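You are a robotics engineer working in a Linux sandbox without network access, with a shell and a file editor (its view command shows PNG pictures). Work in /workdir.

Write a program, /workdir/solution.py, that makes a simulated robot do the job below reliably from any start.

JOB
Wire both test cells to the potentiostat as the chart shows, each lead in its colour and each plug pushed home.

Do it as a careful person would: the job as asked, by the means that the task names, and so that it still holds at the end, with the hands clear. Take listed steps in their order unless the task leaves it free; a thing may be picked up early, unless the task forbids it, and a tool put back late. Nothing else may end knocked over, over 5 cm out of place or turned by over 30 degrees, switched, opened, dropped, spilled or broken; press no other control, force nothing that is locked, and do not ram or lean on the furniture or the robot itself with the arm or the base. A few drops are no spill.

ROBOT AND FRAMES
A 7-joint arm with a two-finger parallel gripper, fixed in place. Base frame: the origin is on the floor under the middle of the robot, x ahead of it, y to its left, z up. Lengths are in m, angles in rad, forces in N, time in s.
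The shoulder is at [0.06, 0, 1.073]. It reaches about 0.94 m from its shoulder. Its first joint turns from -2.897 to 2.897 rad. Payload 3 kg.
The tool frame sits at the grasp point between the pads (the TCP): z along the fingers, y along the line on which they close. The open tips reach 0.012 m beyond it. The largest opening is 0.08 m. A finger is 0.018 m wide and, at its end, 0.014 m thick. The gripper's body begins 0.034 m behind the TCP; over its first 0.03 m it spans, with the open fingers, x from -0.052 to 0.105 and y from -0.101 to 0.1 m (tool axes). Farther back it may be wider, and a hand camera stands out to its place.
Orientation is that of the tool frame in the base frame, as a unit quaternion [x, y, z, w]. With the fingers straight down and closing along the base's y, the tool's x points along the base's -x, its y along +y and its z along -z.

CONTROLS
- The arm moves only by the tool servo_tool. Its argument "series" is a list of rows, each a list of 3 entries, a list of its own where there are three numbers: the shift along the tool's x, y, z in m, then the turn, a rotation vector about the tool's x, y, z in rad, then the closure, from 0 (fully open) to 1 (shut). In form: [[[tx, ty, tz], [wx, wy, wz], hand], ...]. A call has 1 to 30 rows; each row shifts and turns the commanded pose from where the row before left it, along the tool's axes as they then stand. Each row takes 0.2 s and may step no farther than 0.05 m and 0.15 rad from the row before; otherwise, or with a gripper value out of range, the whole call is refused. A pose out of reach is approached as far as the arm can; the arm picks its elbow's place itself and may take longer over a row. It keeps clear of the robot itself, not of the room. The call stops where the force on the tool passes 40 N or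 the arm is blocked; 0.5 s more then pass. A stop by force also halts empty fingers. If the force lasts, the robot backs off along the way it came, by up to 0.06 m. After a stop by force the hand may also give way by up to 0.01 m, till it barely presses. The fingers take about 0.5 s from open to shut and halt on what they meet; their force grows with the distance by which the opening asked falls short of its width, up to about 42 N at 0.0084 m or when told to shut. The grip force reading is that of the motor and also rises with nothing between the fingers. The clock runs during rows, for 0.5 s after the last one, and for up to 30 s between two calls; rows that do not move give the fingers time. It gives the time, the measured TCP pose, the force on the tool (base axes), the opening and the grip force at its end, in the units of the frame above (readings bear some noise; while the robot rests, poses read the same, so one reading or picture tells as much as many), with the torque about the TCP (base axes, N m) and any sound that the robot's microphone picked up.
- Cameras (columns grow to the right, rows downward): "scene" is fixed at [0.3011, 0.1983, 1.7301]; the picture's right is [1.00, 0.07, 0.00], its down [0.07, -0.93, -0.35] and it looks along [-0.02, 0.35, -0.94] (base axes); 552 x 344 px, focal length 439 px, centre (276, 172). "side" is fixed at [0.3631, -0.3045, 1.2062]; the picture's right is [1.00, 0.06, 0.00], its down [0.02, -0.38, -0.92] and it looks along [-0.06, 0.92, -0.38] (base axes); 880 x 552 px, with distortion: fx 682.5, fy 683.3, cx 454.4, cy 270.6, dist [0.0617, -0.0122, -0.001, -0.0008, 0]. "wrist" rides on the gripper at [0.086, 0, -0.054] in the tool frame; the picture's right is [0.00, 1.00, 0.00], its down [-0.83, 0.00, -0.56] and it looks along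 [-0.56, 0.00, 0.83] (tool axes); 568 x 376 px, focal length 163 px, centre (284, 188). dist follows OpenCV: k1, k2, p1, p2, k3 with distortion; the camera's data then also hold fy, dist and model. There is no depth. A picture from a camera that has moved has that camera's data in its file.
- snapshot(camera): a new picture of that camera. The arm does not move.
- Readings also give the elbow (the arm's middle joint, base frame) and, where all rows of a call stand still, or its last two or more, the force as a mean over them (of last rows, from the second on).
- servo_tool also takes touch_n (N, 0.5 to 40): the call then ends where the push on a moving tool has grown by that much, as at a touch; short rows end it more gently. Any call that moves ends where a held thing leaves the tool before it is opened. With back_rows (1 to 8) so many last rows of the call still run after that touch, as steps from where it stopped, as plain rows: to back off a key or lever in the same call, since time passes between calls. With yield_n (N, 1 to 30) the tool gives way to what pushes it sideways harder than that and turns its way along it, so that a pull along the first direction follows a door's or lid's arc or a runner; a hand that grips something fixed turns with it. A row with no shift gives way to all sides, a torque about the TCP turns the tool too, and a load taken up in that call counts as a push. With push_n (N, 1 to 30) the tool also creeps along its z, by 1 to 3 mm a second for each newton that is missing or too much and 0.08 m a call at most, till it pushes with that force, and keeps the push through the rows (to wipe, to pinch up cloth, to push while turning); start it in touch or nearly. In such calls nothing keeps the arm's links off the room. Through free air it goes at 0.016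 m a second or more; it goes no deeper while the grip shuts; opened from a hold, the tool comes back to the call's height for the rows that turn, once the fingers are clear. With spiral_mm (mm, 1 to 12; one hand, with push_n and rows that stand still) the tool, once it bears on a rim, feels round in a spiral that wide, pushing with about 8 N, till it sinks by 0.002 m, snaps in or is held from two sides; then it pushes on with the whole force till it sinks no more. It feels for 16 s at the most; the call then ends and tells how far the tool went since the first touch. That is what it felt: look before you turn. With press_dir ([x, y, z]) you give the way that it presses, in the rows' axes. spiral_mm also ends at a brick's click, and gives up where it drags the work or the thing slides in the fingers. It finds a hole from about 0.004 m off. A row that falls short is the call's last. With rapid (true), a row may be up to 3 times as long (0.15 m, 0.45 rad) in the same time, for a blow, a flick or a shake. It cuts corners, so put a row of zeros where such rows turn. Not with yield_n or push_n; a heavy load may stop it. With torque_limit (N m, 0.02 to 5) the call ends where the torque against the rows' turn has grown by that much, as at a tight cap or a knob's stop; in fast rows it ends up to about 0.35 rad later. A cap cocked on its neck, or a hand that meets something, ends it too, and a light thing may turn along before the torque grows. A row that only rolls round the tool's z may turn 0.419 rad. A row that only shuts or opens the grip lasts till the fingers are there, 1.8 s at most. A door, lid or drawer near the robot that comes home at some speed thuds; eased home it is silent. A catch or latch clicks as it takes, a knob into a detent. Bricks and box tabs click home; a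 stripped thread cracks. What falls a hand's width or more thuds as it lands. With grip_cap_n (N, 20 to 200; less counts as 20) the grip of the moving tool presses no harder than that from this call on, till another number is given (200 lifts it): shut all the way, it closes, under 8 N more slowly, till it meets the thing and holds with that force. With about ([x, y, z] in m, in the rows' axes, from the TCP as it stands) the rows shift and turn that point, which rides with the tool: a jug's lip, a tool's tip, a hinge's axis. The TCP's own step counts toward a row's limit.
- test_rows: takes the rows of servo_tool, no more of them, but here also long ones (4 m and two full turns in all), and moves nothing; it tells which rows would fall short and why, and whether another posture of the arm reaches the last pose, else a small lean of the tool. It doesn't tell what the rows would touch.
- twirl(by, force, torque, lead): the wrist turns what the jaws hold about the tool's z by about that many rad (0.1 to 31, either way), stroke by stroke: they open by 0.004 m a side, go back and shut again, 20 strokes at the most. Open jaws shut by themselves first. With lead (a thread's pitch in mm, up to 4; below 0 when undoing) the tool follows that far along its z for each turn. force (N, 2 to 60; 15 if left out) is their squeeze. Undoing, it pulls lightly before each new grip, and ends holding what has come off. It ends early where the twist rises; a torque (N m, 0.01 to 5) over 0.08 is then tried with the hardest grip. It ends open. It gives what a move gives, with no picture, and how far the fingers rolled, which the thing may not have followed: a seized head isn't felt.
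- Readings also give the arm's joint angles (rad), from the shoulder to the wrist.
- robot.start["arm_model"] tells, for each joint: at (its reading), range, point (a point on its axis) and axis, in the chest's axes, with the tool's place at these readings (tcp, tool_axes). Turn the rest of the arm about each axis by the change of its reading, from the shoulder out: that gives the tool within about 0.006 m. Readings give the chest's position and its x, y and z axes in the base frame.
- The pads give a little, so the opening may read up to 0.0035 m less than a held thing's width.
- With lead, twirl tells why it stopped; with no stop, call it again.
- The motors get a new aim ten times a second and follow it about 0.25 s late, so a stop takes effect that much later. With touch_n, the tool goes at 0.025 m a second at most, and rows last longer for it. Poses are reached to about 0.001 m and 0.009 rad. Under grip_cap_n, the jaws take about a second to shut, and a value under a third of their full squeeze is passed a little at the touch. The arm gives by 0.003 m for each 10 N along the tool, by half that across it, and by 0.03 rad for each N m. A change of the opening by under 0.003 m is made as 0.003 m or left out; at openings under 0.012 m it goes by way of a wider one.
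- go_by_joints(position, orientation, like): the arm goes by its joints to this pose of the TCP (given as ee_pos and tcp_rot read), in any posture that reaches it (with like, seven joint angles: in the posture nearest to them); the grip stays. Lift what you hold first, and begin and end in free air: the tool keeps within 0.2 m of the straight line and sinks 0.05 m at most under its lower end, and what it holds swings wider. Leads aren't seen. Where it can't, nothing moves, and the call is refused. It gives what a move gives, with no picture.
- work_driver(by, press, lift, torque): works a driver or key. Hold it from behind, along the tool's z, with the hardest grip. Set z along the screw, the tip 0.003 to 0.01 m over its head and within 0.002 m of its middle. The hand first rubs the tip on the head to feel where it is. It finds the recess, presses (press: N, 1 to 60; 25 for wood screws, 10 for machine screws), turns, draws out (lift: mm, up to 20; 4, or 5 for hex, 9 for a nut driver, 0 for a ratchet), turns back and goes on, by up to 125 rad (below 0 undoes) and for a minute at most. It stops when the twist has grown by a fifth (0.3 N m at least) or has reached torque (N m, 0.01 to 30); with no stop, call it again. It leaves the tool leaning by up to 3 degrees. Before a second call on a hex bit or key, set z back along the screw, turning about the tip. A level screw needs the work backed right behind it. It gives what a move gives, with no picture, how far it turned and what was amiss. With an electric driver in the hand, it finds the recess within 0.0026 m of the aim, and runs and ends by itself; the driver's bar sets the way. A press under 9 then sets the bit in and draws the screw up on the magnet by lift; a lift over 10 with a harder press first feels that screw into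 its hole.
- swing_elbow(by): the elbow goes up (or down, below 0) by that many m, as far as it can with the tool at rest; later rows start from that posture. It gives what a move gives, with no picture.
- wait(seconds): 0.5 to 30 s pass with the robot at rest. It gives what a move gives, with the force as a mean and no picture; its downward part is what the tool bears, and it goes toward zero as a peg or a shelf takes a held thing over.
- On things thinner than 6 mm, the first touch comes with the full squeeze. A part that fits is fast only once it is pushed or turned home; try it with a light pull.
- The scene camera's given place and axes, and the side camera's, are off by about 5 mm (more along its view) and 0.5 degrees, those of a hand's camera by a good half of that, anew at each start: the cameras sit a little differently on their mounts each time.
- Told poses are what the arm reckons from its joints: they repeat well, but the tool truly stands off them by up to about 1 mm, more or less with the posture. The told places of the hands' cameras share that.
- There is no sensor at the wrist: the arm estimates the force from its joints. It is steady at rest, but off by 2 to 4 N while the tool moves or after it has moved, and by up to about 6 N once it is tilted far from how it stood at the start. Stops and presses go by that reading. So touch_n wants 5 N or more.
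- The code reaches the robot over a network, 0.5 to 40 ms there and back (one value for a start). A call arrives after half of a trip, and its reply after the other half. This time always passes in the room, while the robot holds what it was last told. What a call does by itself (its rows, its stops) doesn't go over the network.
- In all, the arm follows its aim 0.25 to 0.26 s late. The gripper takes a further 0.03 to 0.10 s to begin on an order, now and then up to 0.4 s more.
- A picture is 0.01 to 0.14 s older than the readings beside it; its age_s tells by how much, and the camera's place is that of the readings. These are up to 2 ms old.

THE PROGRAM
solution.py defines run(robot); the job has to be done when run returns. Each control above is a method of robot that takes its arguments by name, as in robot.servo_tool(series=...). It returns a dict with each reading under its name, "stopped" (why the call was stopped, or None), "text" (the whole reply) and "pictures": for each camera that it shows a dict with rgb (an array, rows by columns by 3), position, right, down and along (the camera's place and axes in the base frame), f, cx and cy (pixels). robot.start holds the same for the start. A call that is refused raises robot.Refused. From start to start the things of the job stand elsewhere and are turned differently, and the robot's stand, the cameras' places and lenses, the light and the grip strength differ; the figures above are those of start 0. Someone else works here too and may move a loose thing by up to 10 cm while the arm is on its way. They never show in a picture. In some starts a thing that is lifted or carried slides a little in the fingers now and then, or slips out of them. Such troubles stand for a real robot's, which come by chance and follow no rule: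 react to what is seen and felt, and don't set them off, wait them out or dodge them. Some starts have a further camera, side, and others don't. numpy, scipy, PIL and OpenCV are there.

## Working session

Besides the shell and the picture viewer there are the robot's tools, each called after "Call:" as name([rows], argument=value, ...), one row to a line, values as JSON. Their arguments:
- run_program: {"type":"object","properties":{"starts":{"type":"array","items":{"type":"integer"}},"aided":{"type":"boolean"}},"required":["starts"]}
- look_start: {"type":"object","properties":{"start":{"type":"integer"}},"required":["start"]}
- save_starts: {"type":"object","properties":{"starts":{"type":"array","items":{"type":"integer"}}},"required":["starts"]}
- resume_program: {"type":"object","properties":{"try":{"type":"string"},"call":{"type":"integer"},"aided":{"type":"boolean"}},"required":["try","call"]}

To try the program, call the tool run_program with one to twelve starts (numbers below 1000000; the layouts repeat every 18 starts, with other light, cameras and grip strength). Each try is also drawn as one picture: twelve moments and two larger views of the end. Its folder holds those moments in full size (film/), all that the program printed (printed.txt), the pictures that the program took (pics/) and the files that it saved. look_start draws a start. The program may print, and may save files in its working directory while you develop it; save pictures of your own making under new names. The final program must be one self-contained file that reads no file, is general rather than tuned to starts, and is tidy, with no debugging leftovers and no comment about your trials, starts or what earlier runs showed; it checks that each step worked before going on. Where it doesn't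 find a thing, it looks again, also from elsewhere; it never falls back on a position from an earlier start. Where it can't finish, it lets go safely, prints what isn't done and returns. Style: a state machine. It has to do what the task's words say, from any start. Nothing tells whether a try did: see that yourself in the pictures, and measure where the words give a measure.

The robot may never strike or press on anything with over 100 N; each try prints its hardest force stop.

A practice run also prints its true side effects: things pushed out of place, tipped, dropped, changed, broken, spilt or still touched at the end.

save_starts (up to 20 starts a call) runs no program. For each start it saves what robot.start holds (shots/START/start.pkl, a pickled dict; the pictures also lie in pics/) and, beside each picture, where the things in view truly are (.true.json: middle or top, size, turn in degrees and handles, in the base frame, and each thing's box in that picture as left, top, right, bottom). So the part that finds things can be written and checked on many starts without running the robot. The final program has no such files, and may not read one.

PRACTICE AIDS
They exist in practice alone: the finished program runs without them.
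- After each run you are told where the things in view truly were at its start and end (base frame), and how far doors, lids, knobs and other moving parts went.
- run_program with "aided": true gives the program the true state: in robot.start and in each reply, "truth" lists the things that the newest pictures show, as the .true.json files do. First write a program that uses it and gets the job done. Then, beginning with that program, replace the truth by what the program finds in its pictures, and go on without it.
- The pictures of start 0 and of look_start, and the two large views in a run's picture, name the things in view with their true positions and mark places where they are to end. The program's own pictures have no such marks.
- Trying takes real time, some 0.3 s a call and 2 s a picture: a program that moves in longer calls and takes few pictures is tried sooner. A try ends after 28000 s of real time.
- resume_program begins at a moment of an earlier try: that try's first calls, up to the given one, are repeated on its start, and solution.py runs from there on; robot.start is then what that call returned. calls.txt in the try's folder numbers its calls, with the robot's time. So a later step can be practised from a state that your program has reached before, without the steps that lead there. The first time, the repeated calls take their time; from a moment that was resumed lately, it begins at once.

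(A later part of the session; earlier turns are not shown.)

Call:
run_program(starts=[86,104,38,46,48,40,34,44,49,45,19,35], aided=true)

```text
start 86: the program ran to its end; ended at 970 s after 602 calls; force stops 0; side effects: none; picture: runs/017_start86/film.png
truly, at the start (base frame, m): green lead middle [0.441, 0.424, 0.739]; green plug middle [0.544, 0.468, 0.743], turned -83.0 degrees; green plug middle [0.551, 0.408, 0.743], turned -83.0 degrees; blue lead middle [0.434, 0.301, 0.74]; blue plug middle [0.535, 0.343, 0.743], turned -84.0 degrees; blue plug middle [0.547, 0.289, 0.743], turned -83.0 degrees; red lead middle [0.327, 0.588, 0.738]; red plug middle [0.436, 0.561, 0.743], turned -119.0 degrees; red plug middle [0.407, 0.509, 0.743], turned -119.0 degrees; green lead middle [0.431, -0.075, 0.739]; green plug middle [0.523, -0.011, 0.743], turned -71.0 degrees; green plug middle [0.543, -0.068, 0.743], turned -71.0 degrees; blue lead middle [0.461, 0.234, 0.74]; blue plug middle [0.568, 0.237, 0.743], turned -108.0 degrees; blue plug middle [0.563, 0.175, 0.743], turned -105.0 degrees; red lead middle [0.429, 0.066, 0.739]
truly, at the end (base frame, m): green lead middle [0.513, 0.458, 0.757]; green plug middle [0.613, 0.53, 0.78], turned -90.0 degrees; green plug middle [0.613, 0.385, 0.78], turned -90.0 degrees; blue lead middle [0.524, 0.458, 0.763]; blue plug middle [0.613, 0.57, 0.78], turned -90.0 degrees; blue plug middle [0.613, 0.345, 0.78], turned -90.0 degrees; red lead middle [0.524, 0.398, 0.777]; red plug middle [0.613, 0.305, 0.78], turned -90.0 degrees; red plug middle [0.613, 0.49, 0.78], turned -90.0 degrees; green lead middle [0.525, 0.131, 0.779]; green plug middle [0.613, 0.04, 0.78], turned -90.0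 degrees; green plug middle [0.613, 0.225, 0.78], turned -89.0 degrees; blue lead middle [0.524, 0.072, 0.763]; blue plug middle [0.613, 0.185, 0.78], turned -90.0 degrees; blue plug middle [0.613, -0.04, 0.78], turned -90.0 degrees; red lead middle [0.513, 0.074, 0.758]
Both cells are wired and all plugs are home.

start 104: the program ran to its end; ended at 923 s after 585 calls; force stops 0; side effects: none; picture: runs/017_start104/film.png
truly, at the start (base frame, m): green lead middle [0.441, 0.424, 0.739]; green plug middle [0.544, 0.468, 0.743], turned -83.0 degrees; green plug middle [0.551, 0.408, 0.743], turned -83.0 degrees; blue lead middle [0.434, 0.301, 0.74]; blue plug middle [0.535, 0.343, 0.743], turned -84.0 degrees; blue plug middle [0.547, 0.289, 0.743], turned -83.0 degrees; red lead middle [0.327, 0.588, 0.738]; red plug middle [0.436, 0.561, 0.743], turned -119.0 degrees; red plug middle [0.407, 0.509, 0.743], turned -119.0 degrees; green lead middle [0.431, -0.075, 0.739]; green plug middle [0.523, -0.011, 0.743], turned -71.0 degrees; green plug middle [0.543, -0.068, 0.743], turned -71.0 degrees; blue lead middle [0.461, 0.234, 0.74]; blue plug middle [0.568, 0.237, 0.743], turned -108.0 degrees; blue plug middle [0.563, 0.175, 0.743], turned -105.0 degrees; red lead middle [0.429, 0.066, 0.739]
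truly, at the end (base frame, m): green lead middle [0.513, 0.458, 0.757]; green plug middle [0.613, 0.53, 0.78], turned -90.0 degrees; green plug middle [0.613, 0.385, 0.78], turned -90.0 degrees; blue lead middle [0.524, 0.458, 0.763]; blue plug middle [0.613, 0.57, 0.78], turned -90.0 degrees; blue plug middle [0.613, 0.345, 0.78], turned -90.0 degrees; red lead middle [0.523, 0.398, 0.778]; red plug middle [0.613, 0.305, 0.78], turned -90.0 degrees; red plug middle [0.613, 0.49, 0.78], turned -90.0 degrees; green lead middle [0.525, 0.131, 0.779]; green plug middle [0.613, 0.04, 0.78], turned -90.0 degrees; green plug middle [0.613, 0.225, 0.78], turned -90.0 degrees; blue lead middle [0.524, 0.072, 0.763]; blue plug middle [0.613, 0.185, 0.78], turned -90.0 degrees; blue plug middle [0.613, -0.04, 0.78], turned -90.0 degrees; red lead middle [0.513, 0.074, 0.758]
Both cells are wired and all plugs are home.

start 38: the program ran to its end; ended at 1191 s after 727 calls; force stops 0; side effects: none; picture: runs/017_start38/film.png
truly, at the start (base frame, m): green lead middle [0.107, 0.601, 0.739]; green plug middle [0.191, 0.673, 0.743], turned -66.0 degrees; green plug middle [0.218, 0.62, 0.743], turned -66.0 degrees; blue lead middle [0.272, 0.508, 0.739]; blue plug middle [0.293, 0.617, 0.743], turned -25.0 degrees; blue plug middle [0.342, 0.595, 0.743], turned -26.0 degrees; red lead middle [0.098, 0.671, 0.74]; red plug middle [0.136, 0.777, 0.743], turned -35.0 degrees; red plug middle [0.185, 0.742, 0.743], turned -36.0 degrees; green lead middle [0.364, 0.266, 0.739]; green plug middle [0.447, 0.342, 0.743], turned -63.0 degrees; green plug middle [0.474, 0.288, 0.743], turned -63.0 degrees; blue lead middle [0.318, 0.452, 0.74];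 blue plug middle [0.416, 0.505, 0.743], turned -75.0 degrees; blue plug middle [0.426, 0.465, 0.743], turned -70.0 degrees; red lead middle [0.475, 0.319, 0.745]
truly, at the end (base frame, m): green lead middle [0.215, 0.652, 0.756]; green plug middle [0.236, 0.772, 0.78], turned -44.0 degrees; green plug middle [0.338, 0.67, 0.78], turned -46.0 degrees; blue lead middle [0.224, 0.659, 0.762]; blue plug middle [0.207, 0.801, 0.78], turned -45.0 degrees; blue plug middle [0.366, 0.642, 0.78], turned -45.0 degrees; red lead middle [0.266, 0.617, 0.777]; red plug middle [0.394, 0.614, 0.78], turned -45.0 degrees; red plug middle [0.264, 0.744, 0.78], turned -45.0 degrees; green lead middle [0.447, 0.428, 0.758]; green plug middle [0.451, 0.557, 0.78], turned -45.0 degrees; green plug middle [0.582, 0.426, 0.78], turned -45.0 degrees; blue lead middle [0.501, 0.388, 0.777]; blue plug middle [0.638, 0.37, 0.78], turned -45.0 degrees; blue plug middle [0.48, 0.529, 0.78], turned -45.0 degrees; red lead middle [0.537, 0.398, 0.801]
Both cells are wired and all plugs are home.

start 46: the program ran to its end; ended at 1204 s after 715 calls; force stops 0; side effects: none; picture: runs/017_start46/film.png
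truly, at the start (base frame, m): green lead middle [0.008, 0.5, 0.739]; green plug middle [0.028, 0.611, 0.743], turned -26.0 degrees; green plug middle [0.082, 0.584, 0.743], turned -26.0 degrees; blue lead middle [0.15, 0.506, 0.739]; blue plug middle [0.179, 0.615, 0.743], turned -31.0 degrees; blue plug middle [0.23, 0.584, 0.743], turned -31.0 degrees; red lead middle [-0.108, 0.66, 0.739]; red plug middle [-0.028, 0.739, 0.743], turned -61.0 degrees; red plug middle [0.001, 0.686, 0.743], turned -61.0 degrees; green lead middle [0.27, 0.222, 0.739]; green plug middle [0.36, 0.289, 0.743], turned -69.0 degrees; green plug middle [0.381, 0.234, 0.743], turned -69.0 degrees; blue lead middle [0.201, 0.45, 0.743]; blue plug middle [0.255, 0.548, 0.743], turned -45.0 degrees; blue plug middle [0.297, 0.506, 0.743], turned -45.0 degrees; red lead middle [0.19, 0.322, 0.739]
truly, at the end (base frame, m): green lead middle [0.074, 0.651, 0.758]; green plug middle [0.094, 0.773, 0.78], turned -45.0 degrees; green plug middle [0.197, 0.67, 0.78], turned -45.0 degrees; blue lead middle [0.081, 0.659, 0.764]; blue plug middle [0.066, 0.801, 0.78], turned -45.0 degrees; blue plug middle [0.225, 0.642, 0.78], turned -46.0 degrees; red lead middle [0.124, 0.617, 0.778]; red plug middle [0.253, 0.614, 0.78], turned -45.0 degrees; red plug middle [0.122, 0.744, 0.78], turned -45.0 degrees; green lead middle [0.356, 0.432, 0.788]; green plug middle [0.44, 0.426, 0.78], turned -45.0 degrees; green plug middle [0.31, 0.557, 0.78], turned -45.0 degrees; blue lead middle [0.356, 0.384, 0.766]; blue plug middle [0.338, 0.529, 0.78], turned -45.0 degrees; blue plug middle [0.497, 0.37, 0.78], turned -45.0 degrees; red lead middle [0.352, 0.377, 0.756]
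A plug had to be drawn clear first.
The fingers met something on their way.
The fingers did not shut on the plug alone.
The fingers did not shut on the plug alone.
A plug had to be drawn clear first.
The fingers did not shut on the plug alone.
Both cells are wired and all plugs are home.

start 48: the program ran to its end; ended at 717 s after 397 calls; force stops 0; side effects: none; picture: runs/017_start48/film.png
truly, at the start (base frame, m): green lead middle [0.375, 0.466, 0.739]; green plug middle [0.494, 0.473, 0.743], turned -97.0 degrees; green plug middle [0.468, 0.428, 0.743], turned -93.0 degrees; blue lead middle [0.444, 0.341, 0.739]; blue plug middle [0.556, 0.345, 0.743], turned -104.0 degrees; blue plug middle [0.543, 0.286, 0.743], turned -104.0 degrees; red lead middle [0.41, 0.634, 0.739]; red plug middle [0.519, 0.61, 0.743], turned -118.0 degrees; red plug middle [0.492, 0.556, 0.743], turned -118.0 degrees; green lead middle [0.368, 0.035, 0.739]; green plug middle [0.477, 0.01, 0.743], turned -119.0 degrees; green plug middle [0.448, -0.042, 0.743], turned -119.0 degrees; blue lead middle [0.393, 0.2, 0.739]; blue plug middle [0.499, 0.237, 0.743], turned -86.0 degrees; blue plug middle [0.503, 0.177, 0.743], turned -86.0 degrees; red lead middle [0.454, 0.048, 0.745]
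truly, at the end (base frame, m): green lead middle [0.513, 0.457, 0.757]; green plug middle [0.613, 0.53, 0.78], turned -90.0 degrees; green plug middle [0.613, 0.385, 0.78], turned -90.0 degrees; blue lead middle [0.523, 0.458, 0.764]; blue plug middle [0.613, 0.57, 0.78], turned -90.0 degrees; blue plug middle [0.613, 0.345, 0.78], turned -90.0 degrees; red lead middle [0.525, 0.398, 0.778]; red plug middle [0.613, 0.305, 0.78], turned -90.0 degrees; red plug middle [0.612, 0.49, 0.78], turned -90.0 degrees; green lead middle [0.527, 0.135, 0.781]; green plug middle [0.613, 0.04, 0.78], turned -90.0 degrees; green plug middle [0.613, 0.225, 0.78], turned -89.0 degrees; blue lead middle [0.522, 0.07, 0.772]; blue plug middle [0.613, 0.185, 0.78], turned -90.0 degrees; blue plug middle [0.613, -0.04, 0.78], turned -90.0 degrees; red lead middle [0.513, 0.073, 0.762]
Both cells are wired and all plugs are home.

start 40: the program ran to its end; ended at 870 s after 474 calls; force stops 0; side effects: none; picture: runs/017_start40/film.png
truly, at the start (base frame, m): green lead middle [0.063, 0.5, 0.739]; green plug middle [0.12, 0.596, 0.743], turned -47.0 degrees; green plug middle [0.161, 0.553, 0.743], turned -47.0 degrees; blue lead middle [0.183, 0.499, 0.739]; blue plug middle [0.22, 0.605, 0.743], turned -35.0 degrees; blue plug middle [0.269, 0.57, 0.743], turned -35.0 degrees; red lead middle [0.081, 0.625, 0.739]; red plug middle [0.103, 0.735, 0.743], turned -27.0 degrees; red plug middle [0.156, 0.708, 0.743], turned -27.0 degrees; green lead middle [0.355, 0.215, 0.739]; green plug middle [0.429, 0.299, 0.743], turned -57.0 degrees; green plug middle [0.462, 0.249, 0.743], turned -57.0 degrees; blue lead middle [0.238, 0.442, 0.739]; blue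 plug middle [0.294, 0.54, 0.743], turned -45.0 degrees; blue plug middle [0.336, 0.497, 0.743], turned -45.0 degrees; red lead middle [0.392, 0.329, 0.739]
truly, at the end (base frame, m): green lead middle [0.145, 0.651, 0.757]; green plug middle [0.165, 0.773, 0.78], turned -45.0 degrees; green plug middle [0.267, 0.67, 0.78], turned -45.0 degrees; blue lead middle [0.153, 0.659, 0.764]; blue plug middle [0.137, 0.801, 0.78], turned -45.0 degrees; blue plug middle [0.296, 0.642, 0.78], turned -45.0 degrees; red lead middle [0.195, 0.617, 0.778]; red plug middle [0.324, 0.614, 0.78], turned -45.0 degrees; red plug middle [0.193, 0.744, 0.78], turned -45.0 degrees; green lead middle [0.382, 0.43, 0.779]; green plug middle [0.511, 0.426, 0.78], turned -46.0 degrees; green plug middle [0.38, 0.557, 0.78], turned -45.0 degrees; blue lead middle [0.426, 0.386, 0.763]; blue plug middle [0.409, 0.529, 0.78], turned -45.0 degrees; blue plug middle [0.568, 0.37, 0.78], turned -45.0 degrees; red lead middle [0.415, 0.382, 0.757]
Both cells are wired and all plugs are home.

start 34: the program ran to its end; ended at 847 s after 465 calls; force stops 0; side effects: none; picture: runs/017_start34/film.png
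truly, at the start (base frame, m): green lead middle [0.035, 0.484, 0.739]; green plug middle [0.067, 0.592, 0.743], turned -33.0 degrees; green plug middle [0.118, 0.559, 0.743], turned -33.0 degrees; blue lead middle [0.147, 0.501, 0.739]; blue plug middle [0.178, 0.609, 0.743], turned -32.0 degrees; blue plug middle [0.229, 0.578, 0.743], turned -32.0 degrees; red lead middle [0.021, 0.611, 0.739]; red plug middle [0.028, 0.723, 0.743], turned -19.0 degrees; red plug middle [0.085, 0.704, 0.743], turned -19.0 degrees; green lead middle [0.382, 0.173, 0.74]; green plug middle [0.442, 0.269, 0.743], turned -48.0 degrees; green plug middle [0.482, 0.222, 0.743], turned -48.0 degrees; blue lead middle [0.171, 0.398, 0.739]; blue plug middle [0.271, 0.449, 0.743], turned -78.0 degrees; blue plug middle [0.283, 0.39, 0.743], turned -78.0 degrees; red lead middle [0.373, 0.267, 0.739]
truly, at the end (base frame, m): green lead middle [0.11, 0.615, 0.757]; green plug middle [0.129, 0.737, 0.78], turned -45.0 degrees; green plug middle [0.232, 0.635, 0.78], turned -45.0 degrees; blue lead middle [0.116, 0.624, 0.763]; blue plug middle [0.101, 0.766, 0.78], turned -45.0 degrees; blue plug middle [0.26, 0.607, 0.78], turned -45.0 degrees; red lead middle [0.16, 0.581, 0.778]; red plug middle [0.288, 0.578, 0.78], turned -45.0 degrees; red plug middle [0.158, 0.709, 0.78], turned -45.0 degrees; green lead middle [0.348, 0.393, 0.779]; green plug middle [0.476, 0.391, 0.78], turned -45.0 degrees; green plug middle [0.345, 0.522, 0.78], turned -45.0 degrees; blue lead middle [0.389, 0.351, 0.764]; blue plug middle [0.373, 0.493, 0.78], turned -45.0 degrees; blue plug middle [0.532, 0.335, 0.78], turned -45.0 degrees; red lead middle [0.382, 0.343, 0.758]
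Both cells are wired and all plugs are home.

start 44: the program ran to its end; ended at 811 s after 456 calls; force stops 0; side effects: none; picture: runs/017_start44/film.png
truly, at the start (base frame, m): green lead middle [0.434, 0.536, 0.74]; green plug middle [0.545, 0.52, 0.743], turned -114.0 degrees; green plug middle [0.52, 0.465, 0.743], turned -114.0 degrees; blue lead middle [0.406, 0.392, 0.739]; blue plug middle [0.518, 0.4, 0.743], turned -102.0 degrees; blue plug middle [0.506, 0.341, 0.743], turned -102.0 degrees; red lead middle [0.367, 0.554, 0.739]; red plug middle [0.44, 0.639, 0.743], turned -56.0 degrees; red plug middle [0.474, 0.589, 0.743], turned -56.0 degrees; green lead middle [0.402, 0.058, 0.739]; green plug middle [0.51, 0.028, 0.743], turned -122.0 degrees; green plug middle [0.479, -0.023, 0.743], turned -122.0 degrees; blue lead middle [0.434, 0.231, 0.74]; blue plug middle [0.538, 0.28, 0.743], turned -78.0 degrees; blue plug middle [0.542, 0.224, 0.743], turned -76.0 degrees; red lead middle [0.446, 0.159, 0.74]
truly, at the end (base frame, m): green lead middle [0.513, 0.507, 0.756]; green plug middle [0.613, 0.58, 0.78], turned -90.0 degrees; green plug middle [0.613, 0.435, 0.78], turned -90.0 degrees; blue lead middle [0.525, 0.508, 0.761]; blue plug middle [0.613, 0.62, 0.78], turned -90.0 degrees; blue plug middle [0.613, 0.395, 0.78], turned -91.0 degrees; red lead middle [0.52, 0.451, 0.77]; red plug middle [0.613, 0.355, 0.78], turned -90.0 degrees; red plug middle [0.613, 0.54, 0.78], turned -90.0 degrees; green lead middle [0.523, 0.183, 0.778]; green plug middle [0.613, 0.09, 0.78], turned -90.0 degrees; green plug middle [0.613, 0.275, 0.78], turned -90.0 degrees; blue lead middle [0.523, 0.123, 0.764];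 blue plug middle [0.613, 0.235, 0.78], turned -90.0 degrees; blue plug middle [0.613, 0.01, 0.78], turned -90.0 degrees; red lead middle [0.513, 0.123, 0.758]
A plug had to be drawn clear first.
Both cells are wired and all plugs are home.

start 49: the program ran to its end; ended at 936 s after 524 calls; force stops 0; side effects: none; picture: runs/017_start49/film.png
truly, at the start (base frame, m): green lead middle [0.016, 0.521, 0.739]; green plug middle [0.054, 0.626, 0.743], turned -36.0 degrees; green plug middle [0.103, 0.591, 0.743], turned -36.0 degrees; blue lead middle [0.112, 0.45, 0.739]; blue plug middle [0.158, 0.552, 0.743], turned -40.0 degrees; blue plug middle [0.204, 0.514, 0.743], turned -40.0 degrees; red lead middle [-0.092, 0.779, 0.738]; red plug middle [0.011, 0.821, 0.743], turned -83.0 degrees; red plug middle [0.019, 0.762, 0.743], turned -83.0 degrees; green lead middle [0.388, 0.252, 0.739]; green plug middle [0.417, 0.361, 0.743], turned -31.0 degrees; green plug middle [0.468, 0.33, 0.743], turned -31.0 degrees; blue lead middle [0.238, 0.415, 0.739]; blue plug middle [0.277, 0.519, 0.743], turned -35.0 degrees; blue plug middle [0.327, 0.485, 0.743], turned -35.0 degrees; red lead middle [0.277, 0.296, 0.739]
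truly, at the end (base frame, m): green lead middle [0.075, 0.651, 0.756]; green plug middle [0.094, 0.773, 0.78], turned -45.0 degrees; green plug middle [0.197, 0.67, 0.78], turned -45.0 degrees; blue lead middle [0.096, 0.672, 0.77]; blue plug middle [0.225, 0.642, 0.78], turned -46.0 degrees; blue plug middle [0.066, 0.801, 0.78], turned -45.0 degrees; red lead middle [0.127, 0.619, 0.774]; red plug middle [0.253, 0.614, 0.78], turned -46.0 degrees; red plug middle [0.122, 0.744, 0.78], turned -45.0 degrees; green lead middle [0.321, 0.432, 0.775]; green plug middle [0.44, 0.426, 0.78], turned -45.0 degrees; green plug middle [0.31, 0.557, 0.78], turned -45.0 degrees; blue lead middle [0.357, 0.394, 0.773]; blue plug middle [0.497, 0.37, 0.78], turned -46.0 degrees; blue plug middle [0.338, 0.529, 0.78], turned -45.0 degrees; red lead middle [0.347, 0.378, 0.758]
Both cells are wired and all plugs are home.

start 45: the program ran to its end; ended at 1147 s after 608 calls; force stops 0; side effects: none; picture: runs/017_start45/film.png
truly, at the start (base frame, m): green lead middle [0.587, 0.058, 0.739]; green plug middle [0.679, -0.007, 0.743], turned -141.0 degrees; green plug middle [0.632, -0.045, 0.743], turned -141.0 degrees; blue lead middle [0.562, -0.074, 0.739]; blue plug middle [0.668, -0.112, 0.743], turned -125.0 degrees; blue plug middle [0.634, -0.161, 0.743], turned -125.0 degrees; red lead middle [0.696, 0.113, 0.739]; red plug middle [0.801, 0.073, 0.743], turned -126.0 degrees; red plug middle [0.765, 0.025, 0.743], turned -126.0 degrees; green lead middle [0.238, -0.34, 0.739]; green plug middle [0.347, -0.368, 0.743], turned -120.0 degrees; green plug middle [0.316, -0.42, 0.743], turned -120.0 degrees; blue lead middle [0.451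, -0.185, 0.739]; blue plug middle [0.561, -0.201, 0.743], turned -113.0 degrees; blue plug middle [0.541, -0.253, 0.743], turned -114.0 degrees; red lead middle [0.344, -0.309, 0.74]
truly, at the end (base frame, m): green lead middle [0.686, -0.039, 0.758]; green plug middle [0.808, -0.059, 0.78], turned -135.0 degrees; green plug middle [0.706, -0.161, 0.78], turned -135.0 degrees; blue lead middle [0.693, -0.046, 0.765]; blue plug middle [0.836, -0.03, 0.78], turned -135.0 degrees; blue plug middle [0.677, -0.189, 0.78], turned -136.0 degrees; red lead middle [0.653, -0.089, 0.78]; red plug middle [0.649, -0.218, 0.78], turned -135.0 degrees; red plug middle [0.78, -0.087, 0.78], turned -135.0 degrees; green lead middle [0.464, -0.278, 0.777]; green plug middle [0.462, -0.405, 0.78], turned -135.0 degrees; green plug middle [0.592, -0.274, 0.78], turned -135.0 degrees; blue lead middle [0.421, -0.32, 0.764]; blue plug middle [0.564, -0.303, 0.78], turned -135.0 degrees; blue plug middle [0.405, -0.462, 0.78], turned -135.0 degrees; red lead middle [0.424, -0.321, 0.764]
The plug stuck before it was home.
The plug did not go in.
Both cells are wired and all plugs are home.

start 19: the program ran to its end; ended at 824 s after 473 calls; force stops 0; side effects: none; picture: runs/017_start19/film.png
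truly, at the start (base frame, m): green lead middle [0.323, 0.482, 0.739]; green plug middle [0.37, 0.584, 0.743], turned -41.0 degrees; green plug middle [0.416, 0.545, 0.743], turned -41.0 degrees; blue lead middle [0.381, 0.368, 0.739]; blue plug middle [0.452, 0.456, 0.743], turned -55.0 degrees; blue plug middle [0.486, 0.407, 0.743], turned -55.0 degrees; red lead middle [0.194, 0.575, 0.739]; red plug middle [0.245, 0.675, 0.743], turned -42.0 degrees; red plug middle [0.289, 0.635, 0.743], turned -42.0 degrees; green lead middle [0.693, 0.094, 0.739]; green plug middle [0.735, 0.198, 0.743], turned -38.0 degrees; green plug middle [0.783, 0.161, 0.743], turned -38.0 degrees; blue lead middle [0.445, 0.276, 0.739]; blue plug middle [0.507, 0.369, 0.743], turned -50.0 degrees; blue plug middle [0.546, 0.323, 0.743], turned -50.0 degrees; red lead middle [0.566, 0.236, 0.739]
truly, at the end (base frame, m): green lead middle [0.357, 0.51, 0.757]; green plug middle [0.377, 0.631, 0.78], turned -45.0 degrees; green plug middle [0.479, 0.529, 0.78], turned -45.0 degrees; blue lead middle [0.364, 0.517, 0.763]; blue plug middle [0.349, 0.66, 0.78], turned -45.0 degrees; blue plug middle [0.507, 0.501, 0.78], turned -46.0 degrees; red lead middle [0.408, 0.477, 0.777]; red plug middle [0.536, 0.472, 0.78], turned -45.0 degrees; red plug middle [0.405, 0.603, 0.78], turned -45.0 degrees; green lead middle [0.597, 0.288, 0.779]; green plug middle [0.723, 0.285, 0.78], turned -45.0 degrees; green plug middle [0.593, 0.416, 0.78], turned -45.0 degrees; blue lead middle [0.637, 0.245, 0.765]; blue plug middle [0.621, 0.387, 0.78], turned -45.0 degrees; blue plug middle [0.78, 0.228, 0.78], turned -45.0 degrees; red lead middle [0.629, 0.237, 0.758]
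Both cells are wired and all plugs are home.

start 35: the program ran to its end; ended at 902 s after 481 calls; force stops 0; side effects: none; picture: runs/017_start35/film.png
truly, at the start (base frame, m): green lead middle [-0.047, 0.545, 0.739]; green plug middle [0.045, 0.609, 0.743], turned -71.0 degrees; green plug middle [0.064, 0.552, 0.743], turned -71.0 degrees; blue lead middle [0.101, 0.502, 0.739]; blue plug middle [0.173, 0.588, 0.743], turned -56.0 degrees; blue plug middle [0.207, 0.539, 0.743], turned -56.0 degrees; red lead middle [-0.097, 0.715, 0.739]; red plug middle [-0.006, 0.781, 0.743], turned -70.0 degrees; red plug middle [0.015, 0.724, 0.743], turned -70.0 degrees; green lead middle [0.358, 0.246, 0.739]; green plug middle [0.396, 0.352, 0.743], turned -36.0 degrees; green plug middle [0.445, 0.317, 0.743], turned -36.0 degrees; blue lead middle [0.24, 0.407, 0.739]; blue plug middle [0.257, 0.517, 0.743], turned -27.0 degrees; blue plug middle [0.312, 0.493, 0.743], turned -24.0 degrees; red lead middle [0.227, 0.353, 0.74]
truly, at the end (base frame, m): green lead middle [0.074, 0.651, 0.758]; green plug middle [0.094, 0.773, 0.78], turned -45.0 degrees; green plug middle [0.197, 0.67, 0.78], turned -45.0 degrees; blue lead middle [0.082, 0.658, 0.764]; blue plug middle [0.066, 0.801, 0.78], turned -44.0 degrees; blue plug middle [0.225, 0.642, 0.78], turned -45.0 degrees; red lead middle [0.125, 0.618, 0.779]; red plug middle [0.253, 0.614, 0.78], turned -45.0 degrees; red plug middle [0.122, 0.744, 0.78], turned -45.0 degrees; green lead middle [0.313, 0.429, 0.778]; green plug middle [0.44, 0.426, 0.78], turned -45.0 degrees; green plug middle [0.31, 0.557, 0.78], turned -45.0 degrees; blue lead middle [0.354, 0.386, 0.764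]; blue plug middle [0.338, 0.529, 0.78], turned -45.0 degrees; blue plug middle [0.497, 0.37, 0.78], turned -45.0 degrees; red lead middle [0.346, 0.379, 0.758]
Both cells are wired and all plugs are home.
```

```bash
cd /workdir; ls; wc -l src/* solution.py; cat dev/mk.sh; cat dev/sum2.sh
```

```text
dev
pics
runs
shots
solution.py
src
src_008
src_010
src_014
src_015
src_017
src_old
start0
   173 src/p0_head.py
   158 src/p1_instruments.py
    81 src/p2_plugs.py
   276 src/p3_survey.py
   360 src/p4_plan.py
   103 src/p5_arm.py
   444 src/p6_job.py
  1631 solution.py
  3226 total
#!/bin/bash
cd /workdir; cat src/p*.py dev/trace.py "$@" > solution.py; python -m pyflakes solution.py 2>/dev/null; python -c "import ast;ast.parse(open('solution.py').read())"
#!/bin/bash
# moves, setbacks and sounds only
grep -E "^(move|SETBACK|survey)| pop|STATE unhook" /workdir/runs/$1/trace.txt | sed -E 's/np.float64\(([^)]*)\)/\1/g; s/array\(//g; s/Hold\(//; s/(lean|along|raised|opening|twist|slide|roll|flipped)=//g; s/ +/ /g; s/([0-9]\.[0-9]{3})[0-9]+/\1/g; s/: the force on the tool changed.*//; s/, -?0\. *, -?0\. *\]\)//g; s/ real [0-9]+//' | awk '/^survey/{printf "%s ",$2;next}{print}' | cut -c1-${2:-170}
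```

```bash
cd /workdir; cat src/p0_head.py src/p1_instruments.py
```

```text
"""Wire both test cells to the potentiostat as the chart shows.

The program is a state machine (see Job). It works in the bench frame: the origin is on
the bench under the middle of the potentiostat's front, x runs along the fronts to the
right, y into them and z up.
"""
import contextlib
import functools
import itertools
from dataclasses import dataclass, replace

import cv2
import numpy as np
from scipy import ndimage
from scipy.optimize import least_squares
from scipy.spatial import cKDTree
from scipy.spatial.transform import Rotation

UP = np.array([0.0, 0.0, 1.0])
RED, GREEN, BLUE, WHITE = range(4)
COLOUR_NAMES = ("red", "green", "blue")

# The instruments (m).
SOCKET_PITCH = 0.04
SOCKET_RADIUS = 0.012
SOCKET_HEIGHT = 0.045
CHANNEL_X = SOCKET_PITCH * np.array([-3, -2, -1, 1, 2, 3])
CELL_X = SOCKET_PITCH * np.array([-1, 0, 1])
CHART_Y = 0.17

# The plugs (m).
PLUG_WIDTH = 0.016
BODY_LENGTH = 0.03
PIN_LENGTH = 0.016
SLEEVE_LENGTH = 0.01
CORD_LENGTH = 0.33

# The hand (m): its parts as boxes in the tool frame, each as its lowest and highest corner.
MAX_OPENING = 0.08
FINGERTIP = np.array([[-0.009, 0.0, -0.01], [0.009, 0.0145, 0.012]])
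FINGER_ROOT = np.array([[-0.011, 0.0, -0.036], [0.011, 0.028, -0.01]])
PALM = np.array([[-0.02, -0.102, -0.06], [0.02, 0.102, -0.034]])
WRIST = np.array([[-0.032, -0.102, -0.12], [0.032, 0.102, -0.06]])
CONNECTOR = np.array([[-0.052, -0.016, -0.085], [-0.02, 0.016, -0.043]])
CAMERA = np.array([[0.075, -0.014, -0.085], [0.112, 0.014, -0.046]])


def unit(v):
    return v / np.linalg.norm(v)


def turn(rotvec):
    return Rotation.from_rotvec(rotvec).as_matrix()


def heading(yaw, pitch=0.0):
    """The direction that is turned by yaw from +y to the left and raised by pitch."""
    return np.array([-np.sin(yaw) * np.cos(pitch), np.cos(yaw) * np.cos(pitch), np.sin(pitch)])


def yaw_of(v):
    return float(np.arctan2(-v[0], v[1]))


def wrap(angle):
    return (angle + np.pi) % (2 * np.pi) - np.pi


def tool_axes(yaw, tilt, roll=0.0):
    """Fingers down and tilted towards the heading, the camera behind them."""
    ahead = heading(yaw)
    z = ahead * np.sin(tilt) - UP * np.cos(tilt)
    x = -ahead * np.cos(tilt) - UP * np.sin(tilt)
    return turn(roll * ahead) @ np.array([x, np.cross(z, x), z]).T


@dataclass
class Pose:
    """A place and three axes (the columns of a matrix)."""
    at: np.ndarray
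    axes: np.ndarray

    def __matmul__(self, other):
        return Pose(self.out(other.at), self.axes @ other.axes)

    def inverse(self):
        return Pose(-self.at @ self.axes, self.axes.T)

    def rotvec_to(self, other):
        return Rotation.from_matrix(self.axes.T @ other.axes).as_rotvec()

    def towards(self, other, share):
        return Pose(self.at + share * (other.at - self.at), self.axes @ turn(share * self.rotvec_to(other)))

    def out(self, points):
        return points @ self.axes.T + self.at

    def into(self, points):
        return (points - self.at) @ self.axes


NO_SHIFT = Pose(np.zeros(3), np.eye(3))


def tool_pose(x, y, z, yaw=0.0, tilt=0.0, roll=0.0):
    return Pose(np.array([x, y, z], float), tool_axes(yaw, tilt, roll))


def both_fingers(part, opening):
    return [(part + [0, opening / 2, 0]) * [1, side, 1] for side in (-1, 1)]


# ------------------------------------------------------------------------------ pictures

class View:
    """A picture, free of lens distortion and colour cast, and its camera's pose."""

    def __init__(self, picture):
        self.focal = np.array([picture["f"], picture.get("fy", picture["f"])], float)
        self.centre = np.array([picture["cx"], picture["cy"]], float) - 0.5
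        rgb = np.ascontiguousarray(picture["rgb"])
        if picture.get("dist") is not None:
            lens = np.array([[self.focal[0], 0, self.centre[0]], [0, self.focal[1], self.centre[1]], [0, 0, 1]])
            rgb = cv2.undistort(rgb, lens, np.asarray(picture["dist"], float))
        rgb = rgb.astype(np.float32)
        top = rgb.max(2)
        grey = (rgb.min(2) > 0.7 * top) & (top > 50) & (top < 245)
        white = np.median(rgb[grey], axis=0) if grey.any() else np.ones(3)
        self.rgb = rgb * (white.mean() / white).astype(np.float32)
        axes = np.array([picture["right"], picture["down"], picture["along"]], float).T
        self.told = Pose(np.array(picture["position"], float), Rotation.from_matrix(axes).as_matrix())
        self.pose = self.told
        others = np.maximum(np.roll(self.rgb, 1, 2), np.roll(self.rgb, 2, 2))
        self.chroma = self.rgb - others
        self.tint = self.chroma / (self.rgb + 20)
        self.free = np.ones(rgb.shape[:2], np.float32)

    def hide(self, tool, opening):
        """Marks the part of the picture that the hand covers."""
        for box in [PALM, *both_fingers(FINGERTIP, opening), *both_fingers(FINGER_ROOT, opening)]:
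            corners = self.project(tool.out(np.array(list(itertools.product(*box.T)))))
            cv2.fillConvexPoly(self.free, cv2.convexHull(corners.astype(np.int32)), 0)
        self.free = cv2.erode(self.free, np.ones((13, 13)))

    def project(self, points):
        local = self.pose.into(points)
        return local[..., :2] / np.maximum(local[..., 2:], 1e-4) * self.focal + self.centre

    def shows(self, points):
        """Whether all points appear in the part of the picture that the hand leaves free."""
        return self.sample(self.free, points[None]).min() > 0.99

    def rays(self, pixels):
        flat = (np.asarray(pixels, float) - self.centre) / self.focal
        return np.concatenate([flat, np.ones_like(flat[..., :1])], -1) @ self.pose.axes.T

    def on_level(self, pixels, z):
        rays = self.rays(pixels)
        return self.pose.at + rays * (z - self.pose.at[2]) / rays[..., 2:]

    def sample(self, image, points, border=0.0):
        """The image's values where a two-dimensional array of points appears."""
        return sample(image, self.project(points), border)


def sample(image, pixels, border=0.0):
    return cv2.remap(image, pixels.astype(np.float32), None, cv2.INTER_LINEAR,
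                     borderMode=cv2.BORDER_CONSTANT, borderValue=(border,) * 4)


def plane_grid(origin, across, down, xs, ys):
    return origin + xs[None, :, None] * across + ys[:, None, None] * down


# --------------------------------------------------------------------------- instruments

def round_blobs(view, colour):
    """Middles and areas of the filled ellipses of a colour."""
    count, labels, stats, middles = cv2.connectedComponentsWithStats(
        (view.tint[..., colour] > 0.25).astype(np.uint8))
    blobs = []
    for k in range(1, count):
        left, top, width, height, area = stats[k]
        if 6 <= area <= 2500:
            rows, cols = np.nonzero(labels[top:top + height, left:left + width] == k)
            spread = np.linalg.eigvalsh(np.cov(cols, rows, bias=True) + np.eye(2) / 12)
            if area > 0.75 * 4 * np.pi * np.sqrt(spread.prod()) and spread[1] < 12 * spread[0]:
                blobs.append((middles[k], area, colour))
    return blobs


def front_pose(params):
    """The frame of a row of sockets from its middle (x, y, z) and its yaw."""
    return Pose(np.array(params[:3], float), turn(params[3] * UP))


def along_x(xs):
    return np.outer(xs, [1.0, 0.0, 0.0])


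def find_potentiostat(view):
    """The frame and the colours of the potentiostat's six sockets, or None."""
    blobs = [blob for colour in range(3) for blob in round_blobs(view, colour)]
    triples = []
    for a, c in itertools.permutations(blobs, 2):
        span = np.linalg.norm(c[0] - a[0])
        if a[2] != c[2] and span < 9 * np.sqrt(a[1]):
            triples += [(a, b, c) for b in blobs if b[2] not in (a[2], c[2])
                        and np.linalg.norm(b[0] - (a[0] + c[0]) / 2) < 0.12 * span]
    best, least = None, 0.04
    for first, second in itertools.permutations(triples, 2):
        pixels = np.array([blob[0] for blob in first + second])
        steps = np.diff(pixels, axis=0) / np.diff(CHANNEL_X)[:, None]
        if np.linalg.norm(np.diff(steps, axis=0), axis=1).max() > 0.3 * np.linalg.norm(steps[2]):
            continue
        rays = view.rays(pixels[[0, -1]])
        if rays[:, 2].max() > -0.1:
            continue
        ends = rays / -rays[:, 2:]
        ends = view.pose.at + ends * np.ptp(CHANNEL_X) / np.linalg.norm(ends[1] - ends[0])
        guess = [*ends.mean(0), yaw_of(np.cross(UP, ends[1] - ends[0]))]
        fit = least_squares(lambda p: (view.project(front_pose(p).out(along_x(CHANNEL_X))) - pixels).ravel(), guess)
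        front = front_pose(fit.x)
        if front.into(view.pose.at)[1] > 0:
            continue
        corners = view.project(front.out(SOCKET_RADIUS * np.array([[0, 0, 0], [1, 0, 0], [0, 0, 1.0]])))
        size = np.median([blob[1] for blob in first + second]) / (np.pi * abs(np.linalg.det(corners[1:] - corners[0])))
        error = np.abs(fit.fun).max() / np.linalg.norm(pixels[1] - pixels[0])
        if 0.5 < size < 1.8 and error < least * 2:
            best, least = (front, [blob[2] for blob in first + second]), error / 2
    return best


def socket_signal(view, colour):
    return view.rgb.min(2) if colour == WHITE else np.ascontiguousarray(view.chroma[..., colour])


def find_socket(view, front, x, colour, reach):
    """The pixel of a socket's middle, looked for within reach of where it should be, or None."""
    cell = 0.0005
    half = round(1.25 * SOCKET_RADIUS / cell)
    steps = np.arange(-half - round(reach / cell), half + round(reach / cell) + 1) * cell
    grid = plane_grid(front.out(np.array([x, 0.0, 0.0])), front.axes[:, 0], -UP, steps, steps)
    radius = np.hypot(*np.mgrid[-half:half + 1, -half:half + 1]) * cell
    disc = np.clip((SOCKET_RADIUS - radius) / 0.002 + 0.5, 0, 1).astype(np.float32)
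    ring = ((radius < half * cell) & (radius > 0.005)).astype(np.float32)
    score = np.nan_to_num(cv2.matchTemplate(view.sample(socket_signal(view, colour), grid), disc,
                                            cv2.TM_CCOEFF_NORMED, mask=ring), posinf=0.0)
    row, col = np.unravel_index(score.argmax(), score.shape)
    if score[row, col] < 0.85 or not (0 < row < len(score) - 1 and 0 < col < len(score) - 1):
        return None
    fine = [(a - c) / (2 * (a - 2 * b + c)) for a, b, c in (score[row - 1:row + 2, col], score[row, col - 1:col + 2])]
    middle = grid[row + half, col + half] + cell * (fine[1] * front.axes[:, 0] - fine[0] * UP)
    rim = middle + 1.3 * SOCKET_RADIUS * np.array([UP, -UP, front.axes[:, 0], -front.axes[:, 0]])
    return view.project(middle) if view.shows(rim) else None


def find_cells(view):
    """Where the middle sockets of the two cells lie along the bench, or None."""
    cell = 0.001
    xs, zs = np.arange(-0.45, 0.45, cell), np.arange(-0.022, 0.0225, cell)
    strip = view.sample(socket_signal(view, WHITE), plane_grid(SOCKET_HEIGHT * UP, np.eye(3)[0], -UP, xs, zs))
    down, across = np.mgrid[-15:16, -56:57] * cell
    discs = np.min([np.hypot(across - x, down) for x in CELL_X], 0) < SOCKET_RADIUS
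    score = cv2.matchTemplate(strip, discs.astype(np.float32), cv2.TM_CCOEFF_NORMED).max(0)
    middles = xs[56:-56]
    sides = [score * (side * middles > CHANNEL_X[-1] + 2 * SOCKET_PITCH) for side in (-1, 1)]
    return [middles[side.argmax()] for side in sides] if min(side.max() for side in sides) > 0.55 else None


def calibrate(views, bench, mount, fronts, rows):
    """Fits the camera's mount and the three fronts to the sockets that the views show.

    fronts holds each front's (x, y, z, yaw) and rows its sockets' (x, colour).
    Gives the mount, the fronts and whether the fit is sound.
    """
    told = [bench.inverse() @ view.told for view in views]
    params = np.concatenate([mount.at, Rotation.from_matrix(mount.axes).as_rotvec(), np.ravel(fronts)])

    def place(p):
        for view, pose in zip(views, told):
            view.pose = pose @ Pose(p[:3], turn(p[3:6]))
        return [front_pose(front) for front in p[6:].reshape(-1, 4)]

    def residuals(p):
        poses = place(p)
        errors = [view.project(poses[k].out(np.array([x, 0.0, 0.0]))) - pixel for view, k, x, pixel in seen]
        return np.concatenate([np.ravel(errors), p[:3] / 0.008, p[3:6] / 0.03])

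    for reach in (0.015, 0.008, 0.004):
        poses = place(params)
        seen = [(view, k, x, find_socket(view, poses[k], x, colour, reach))
                for view in views for k, row in enumerate(rows) for x, colour in row]
        seen = [entry for entry in seen if entry[3] is not None]
        if min(sum(entry[1] == k for entry in seen) for k in range(len(rows))) < 6:
            return mount, fronts, False
        fit = least_squares(residuals, params, loss="soft_l1", f_scale=0.5, x_scale=0.001)
        params = fit.x
    place(params)
    trace("calib", None, (len(seen), np.sqrt(np.mean(fit.fun[:-6] ** 2)), params))
    return Pose(params[:3], turn(params[3:6])), params[6:].reshape(-1, 4), np.median(np.abs(fit.fun)) < 0.6


def read_chart(view):
    """The chart's wires, each as its colour and the numbers (from the left) of its two sockets, or None.

    A level line through the chart's dots crosses twelve patches of colour. The wires run below it.
    """
    xs, zs = np.arange(-0.22, 0.22, 0.001), np.arange(0.2, 0.05, -0.001)
    tint = view.sample(view.tint, plane_grid(np.array([0.0, CHART_Y, 0.0]), np.eye(3)[0], UP, xs, zs))
    paint = np.where(tint.max(2) > 0.14, tint.argmax(2), -1)
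    lines = []
    for row, line in enumerate(paint):
        patches = [(colour, list(columns)) for colour, columns in itertools.groupby(range(len(xs)), line.__getitem__)]
        patches = [(colour, columns) for colour, columns in patches if colour >= 0 and 3 <= len(columns) <= 25]
        if sorted(colour for colour, _ in patches) == sorted([RED, GREEN, BLUE] * 4):
            lines.append((sum(len(columns) for _, columns in patches), row, patches))
    if not lines:
        return None
    _, row, dots = max(lines)
    wires = []
    for colour in range(3):
        own = [k for k, dot in enumerate(dots) if dot[0] == colour]
        below = tint[row:, :, colour]
        left, middle, right = (np.median(below[:, dots[a][1][-1]:dots[b][1][0]].max(0)) for a, b in zip(own, own[1:]))
        trace("chart", None, np.round([left, middle, right], 3))
        if min(left, right) < 0.06:
            return None
        crossed = middle > 0.6 * min(left, right)
        wires += [(colour, own[a], own[b]) for a, b in (((0, 2), (1, 3)) if crossed else ((0, 1), (2, 3)))]
    return wires
```

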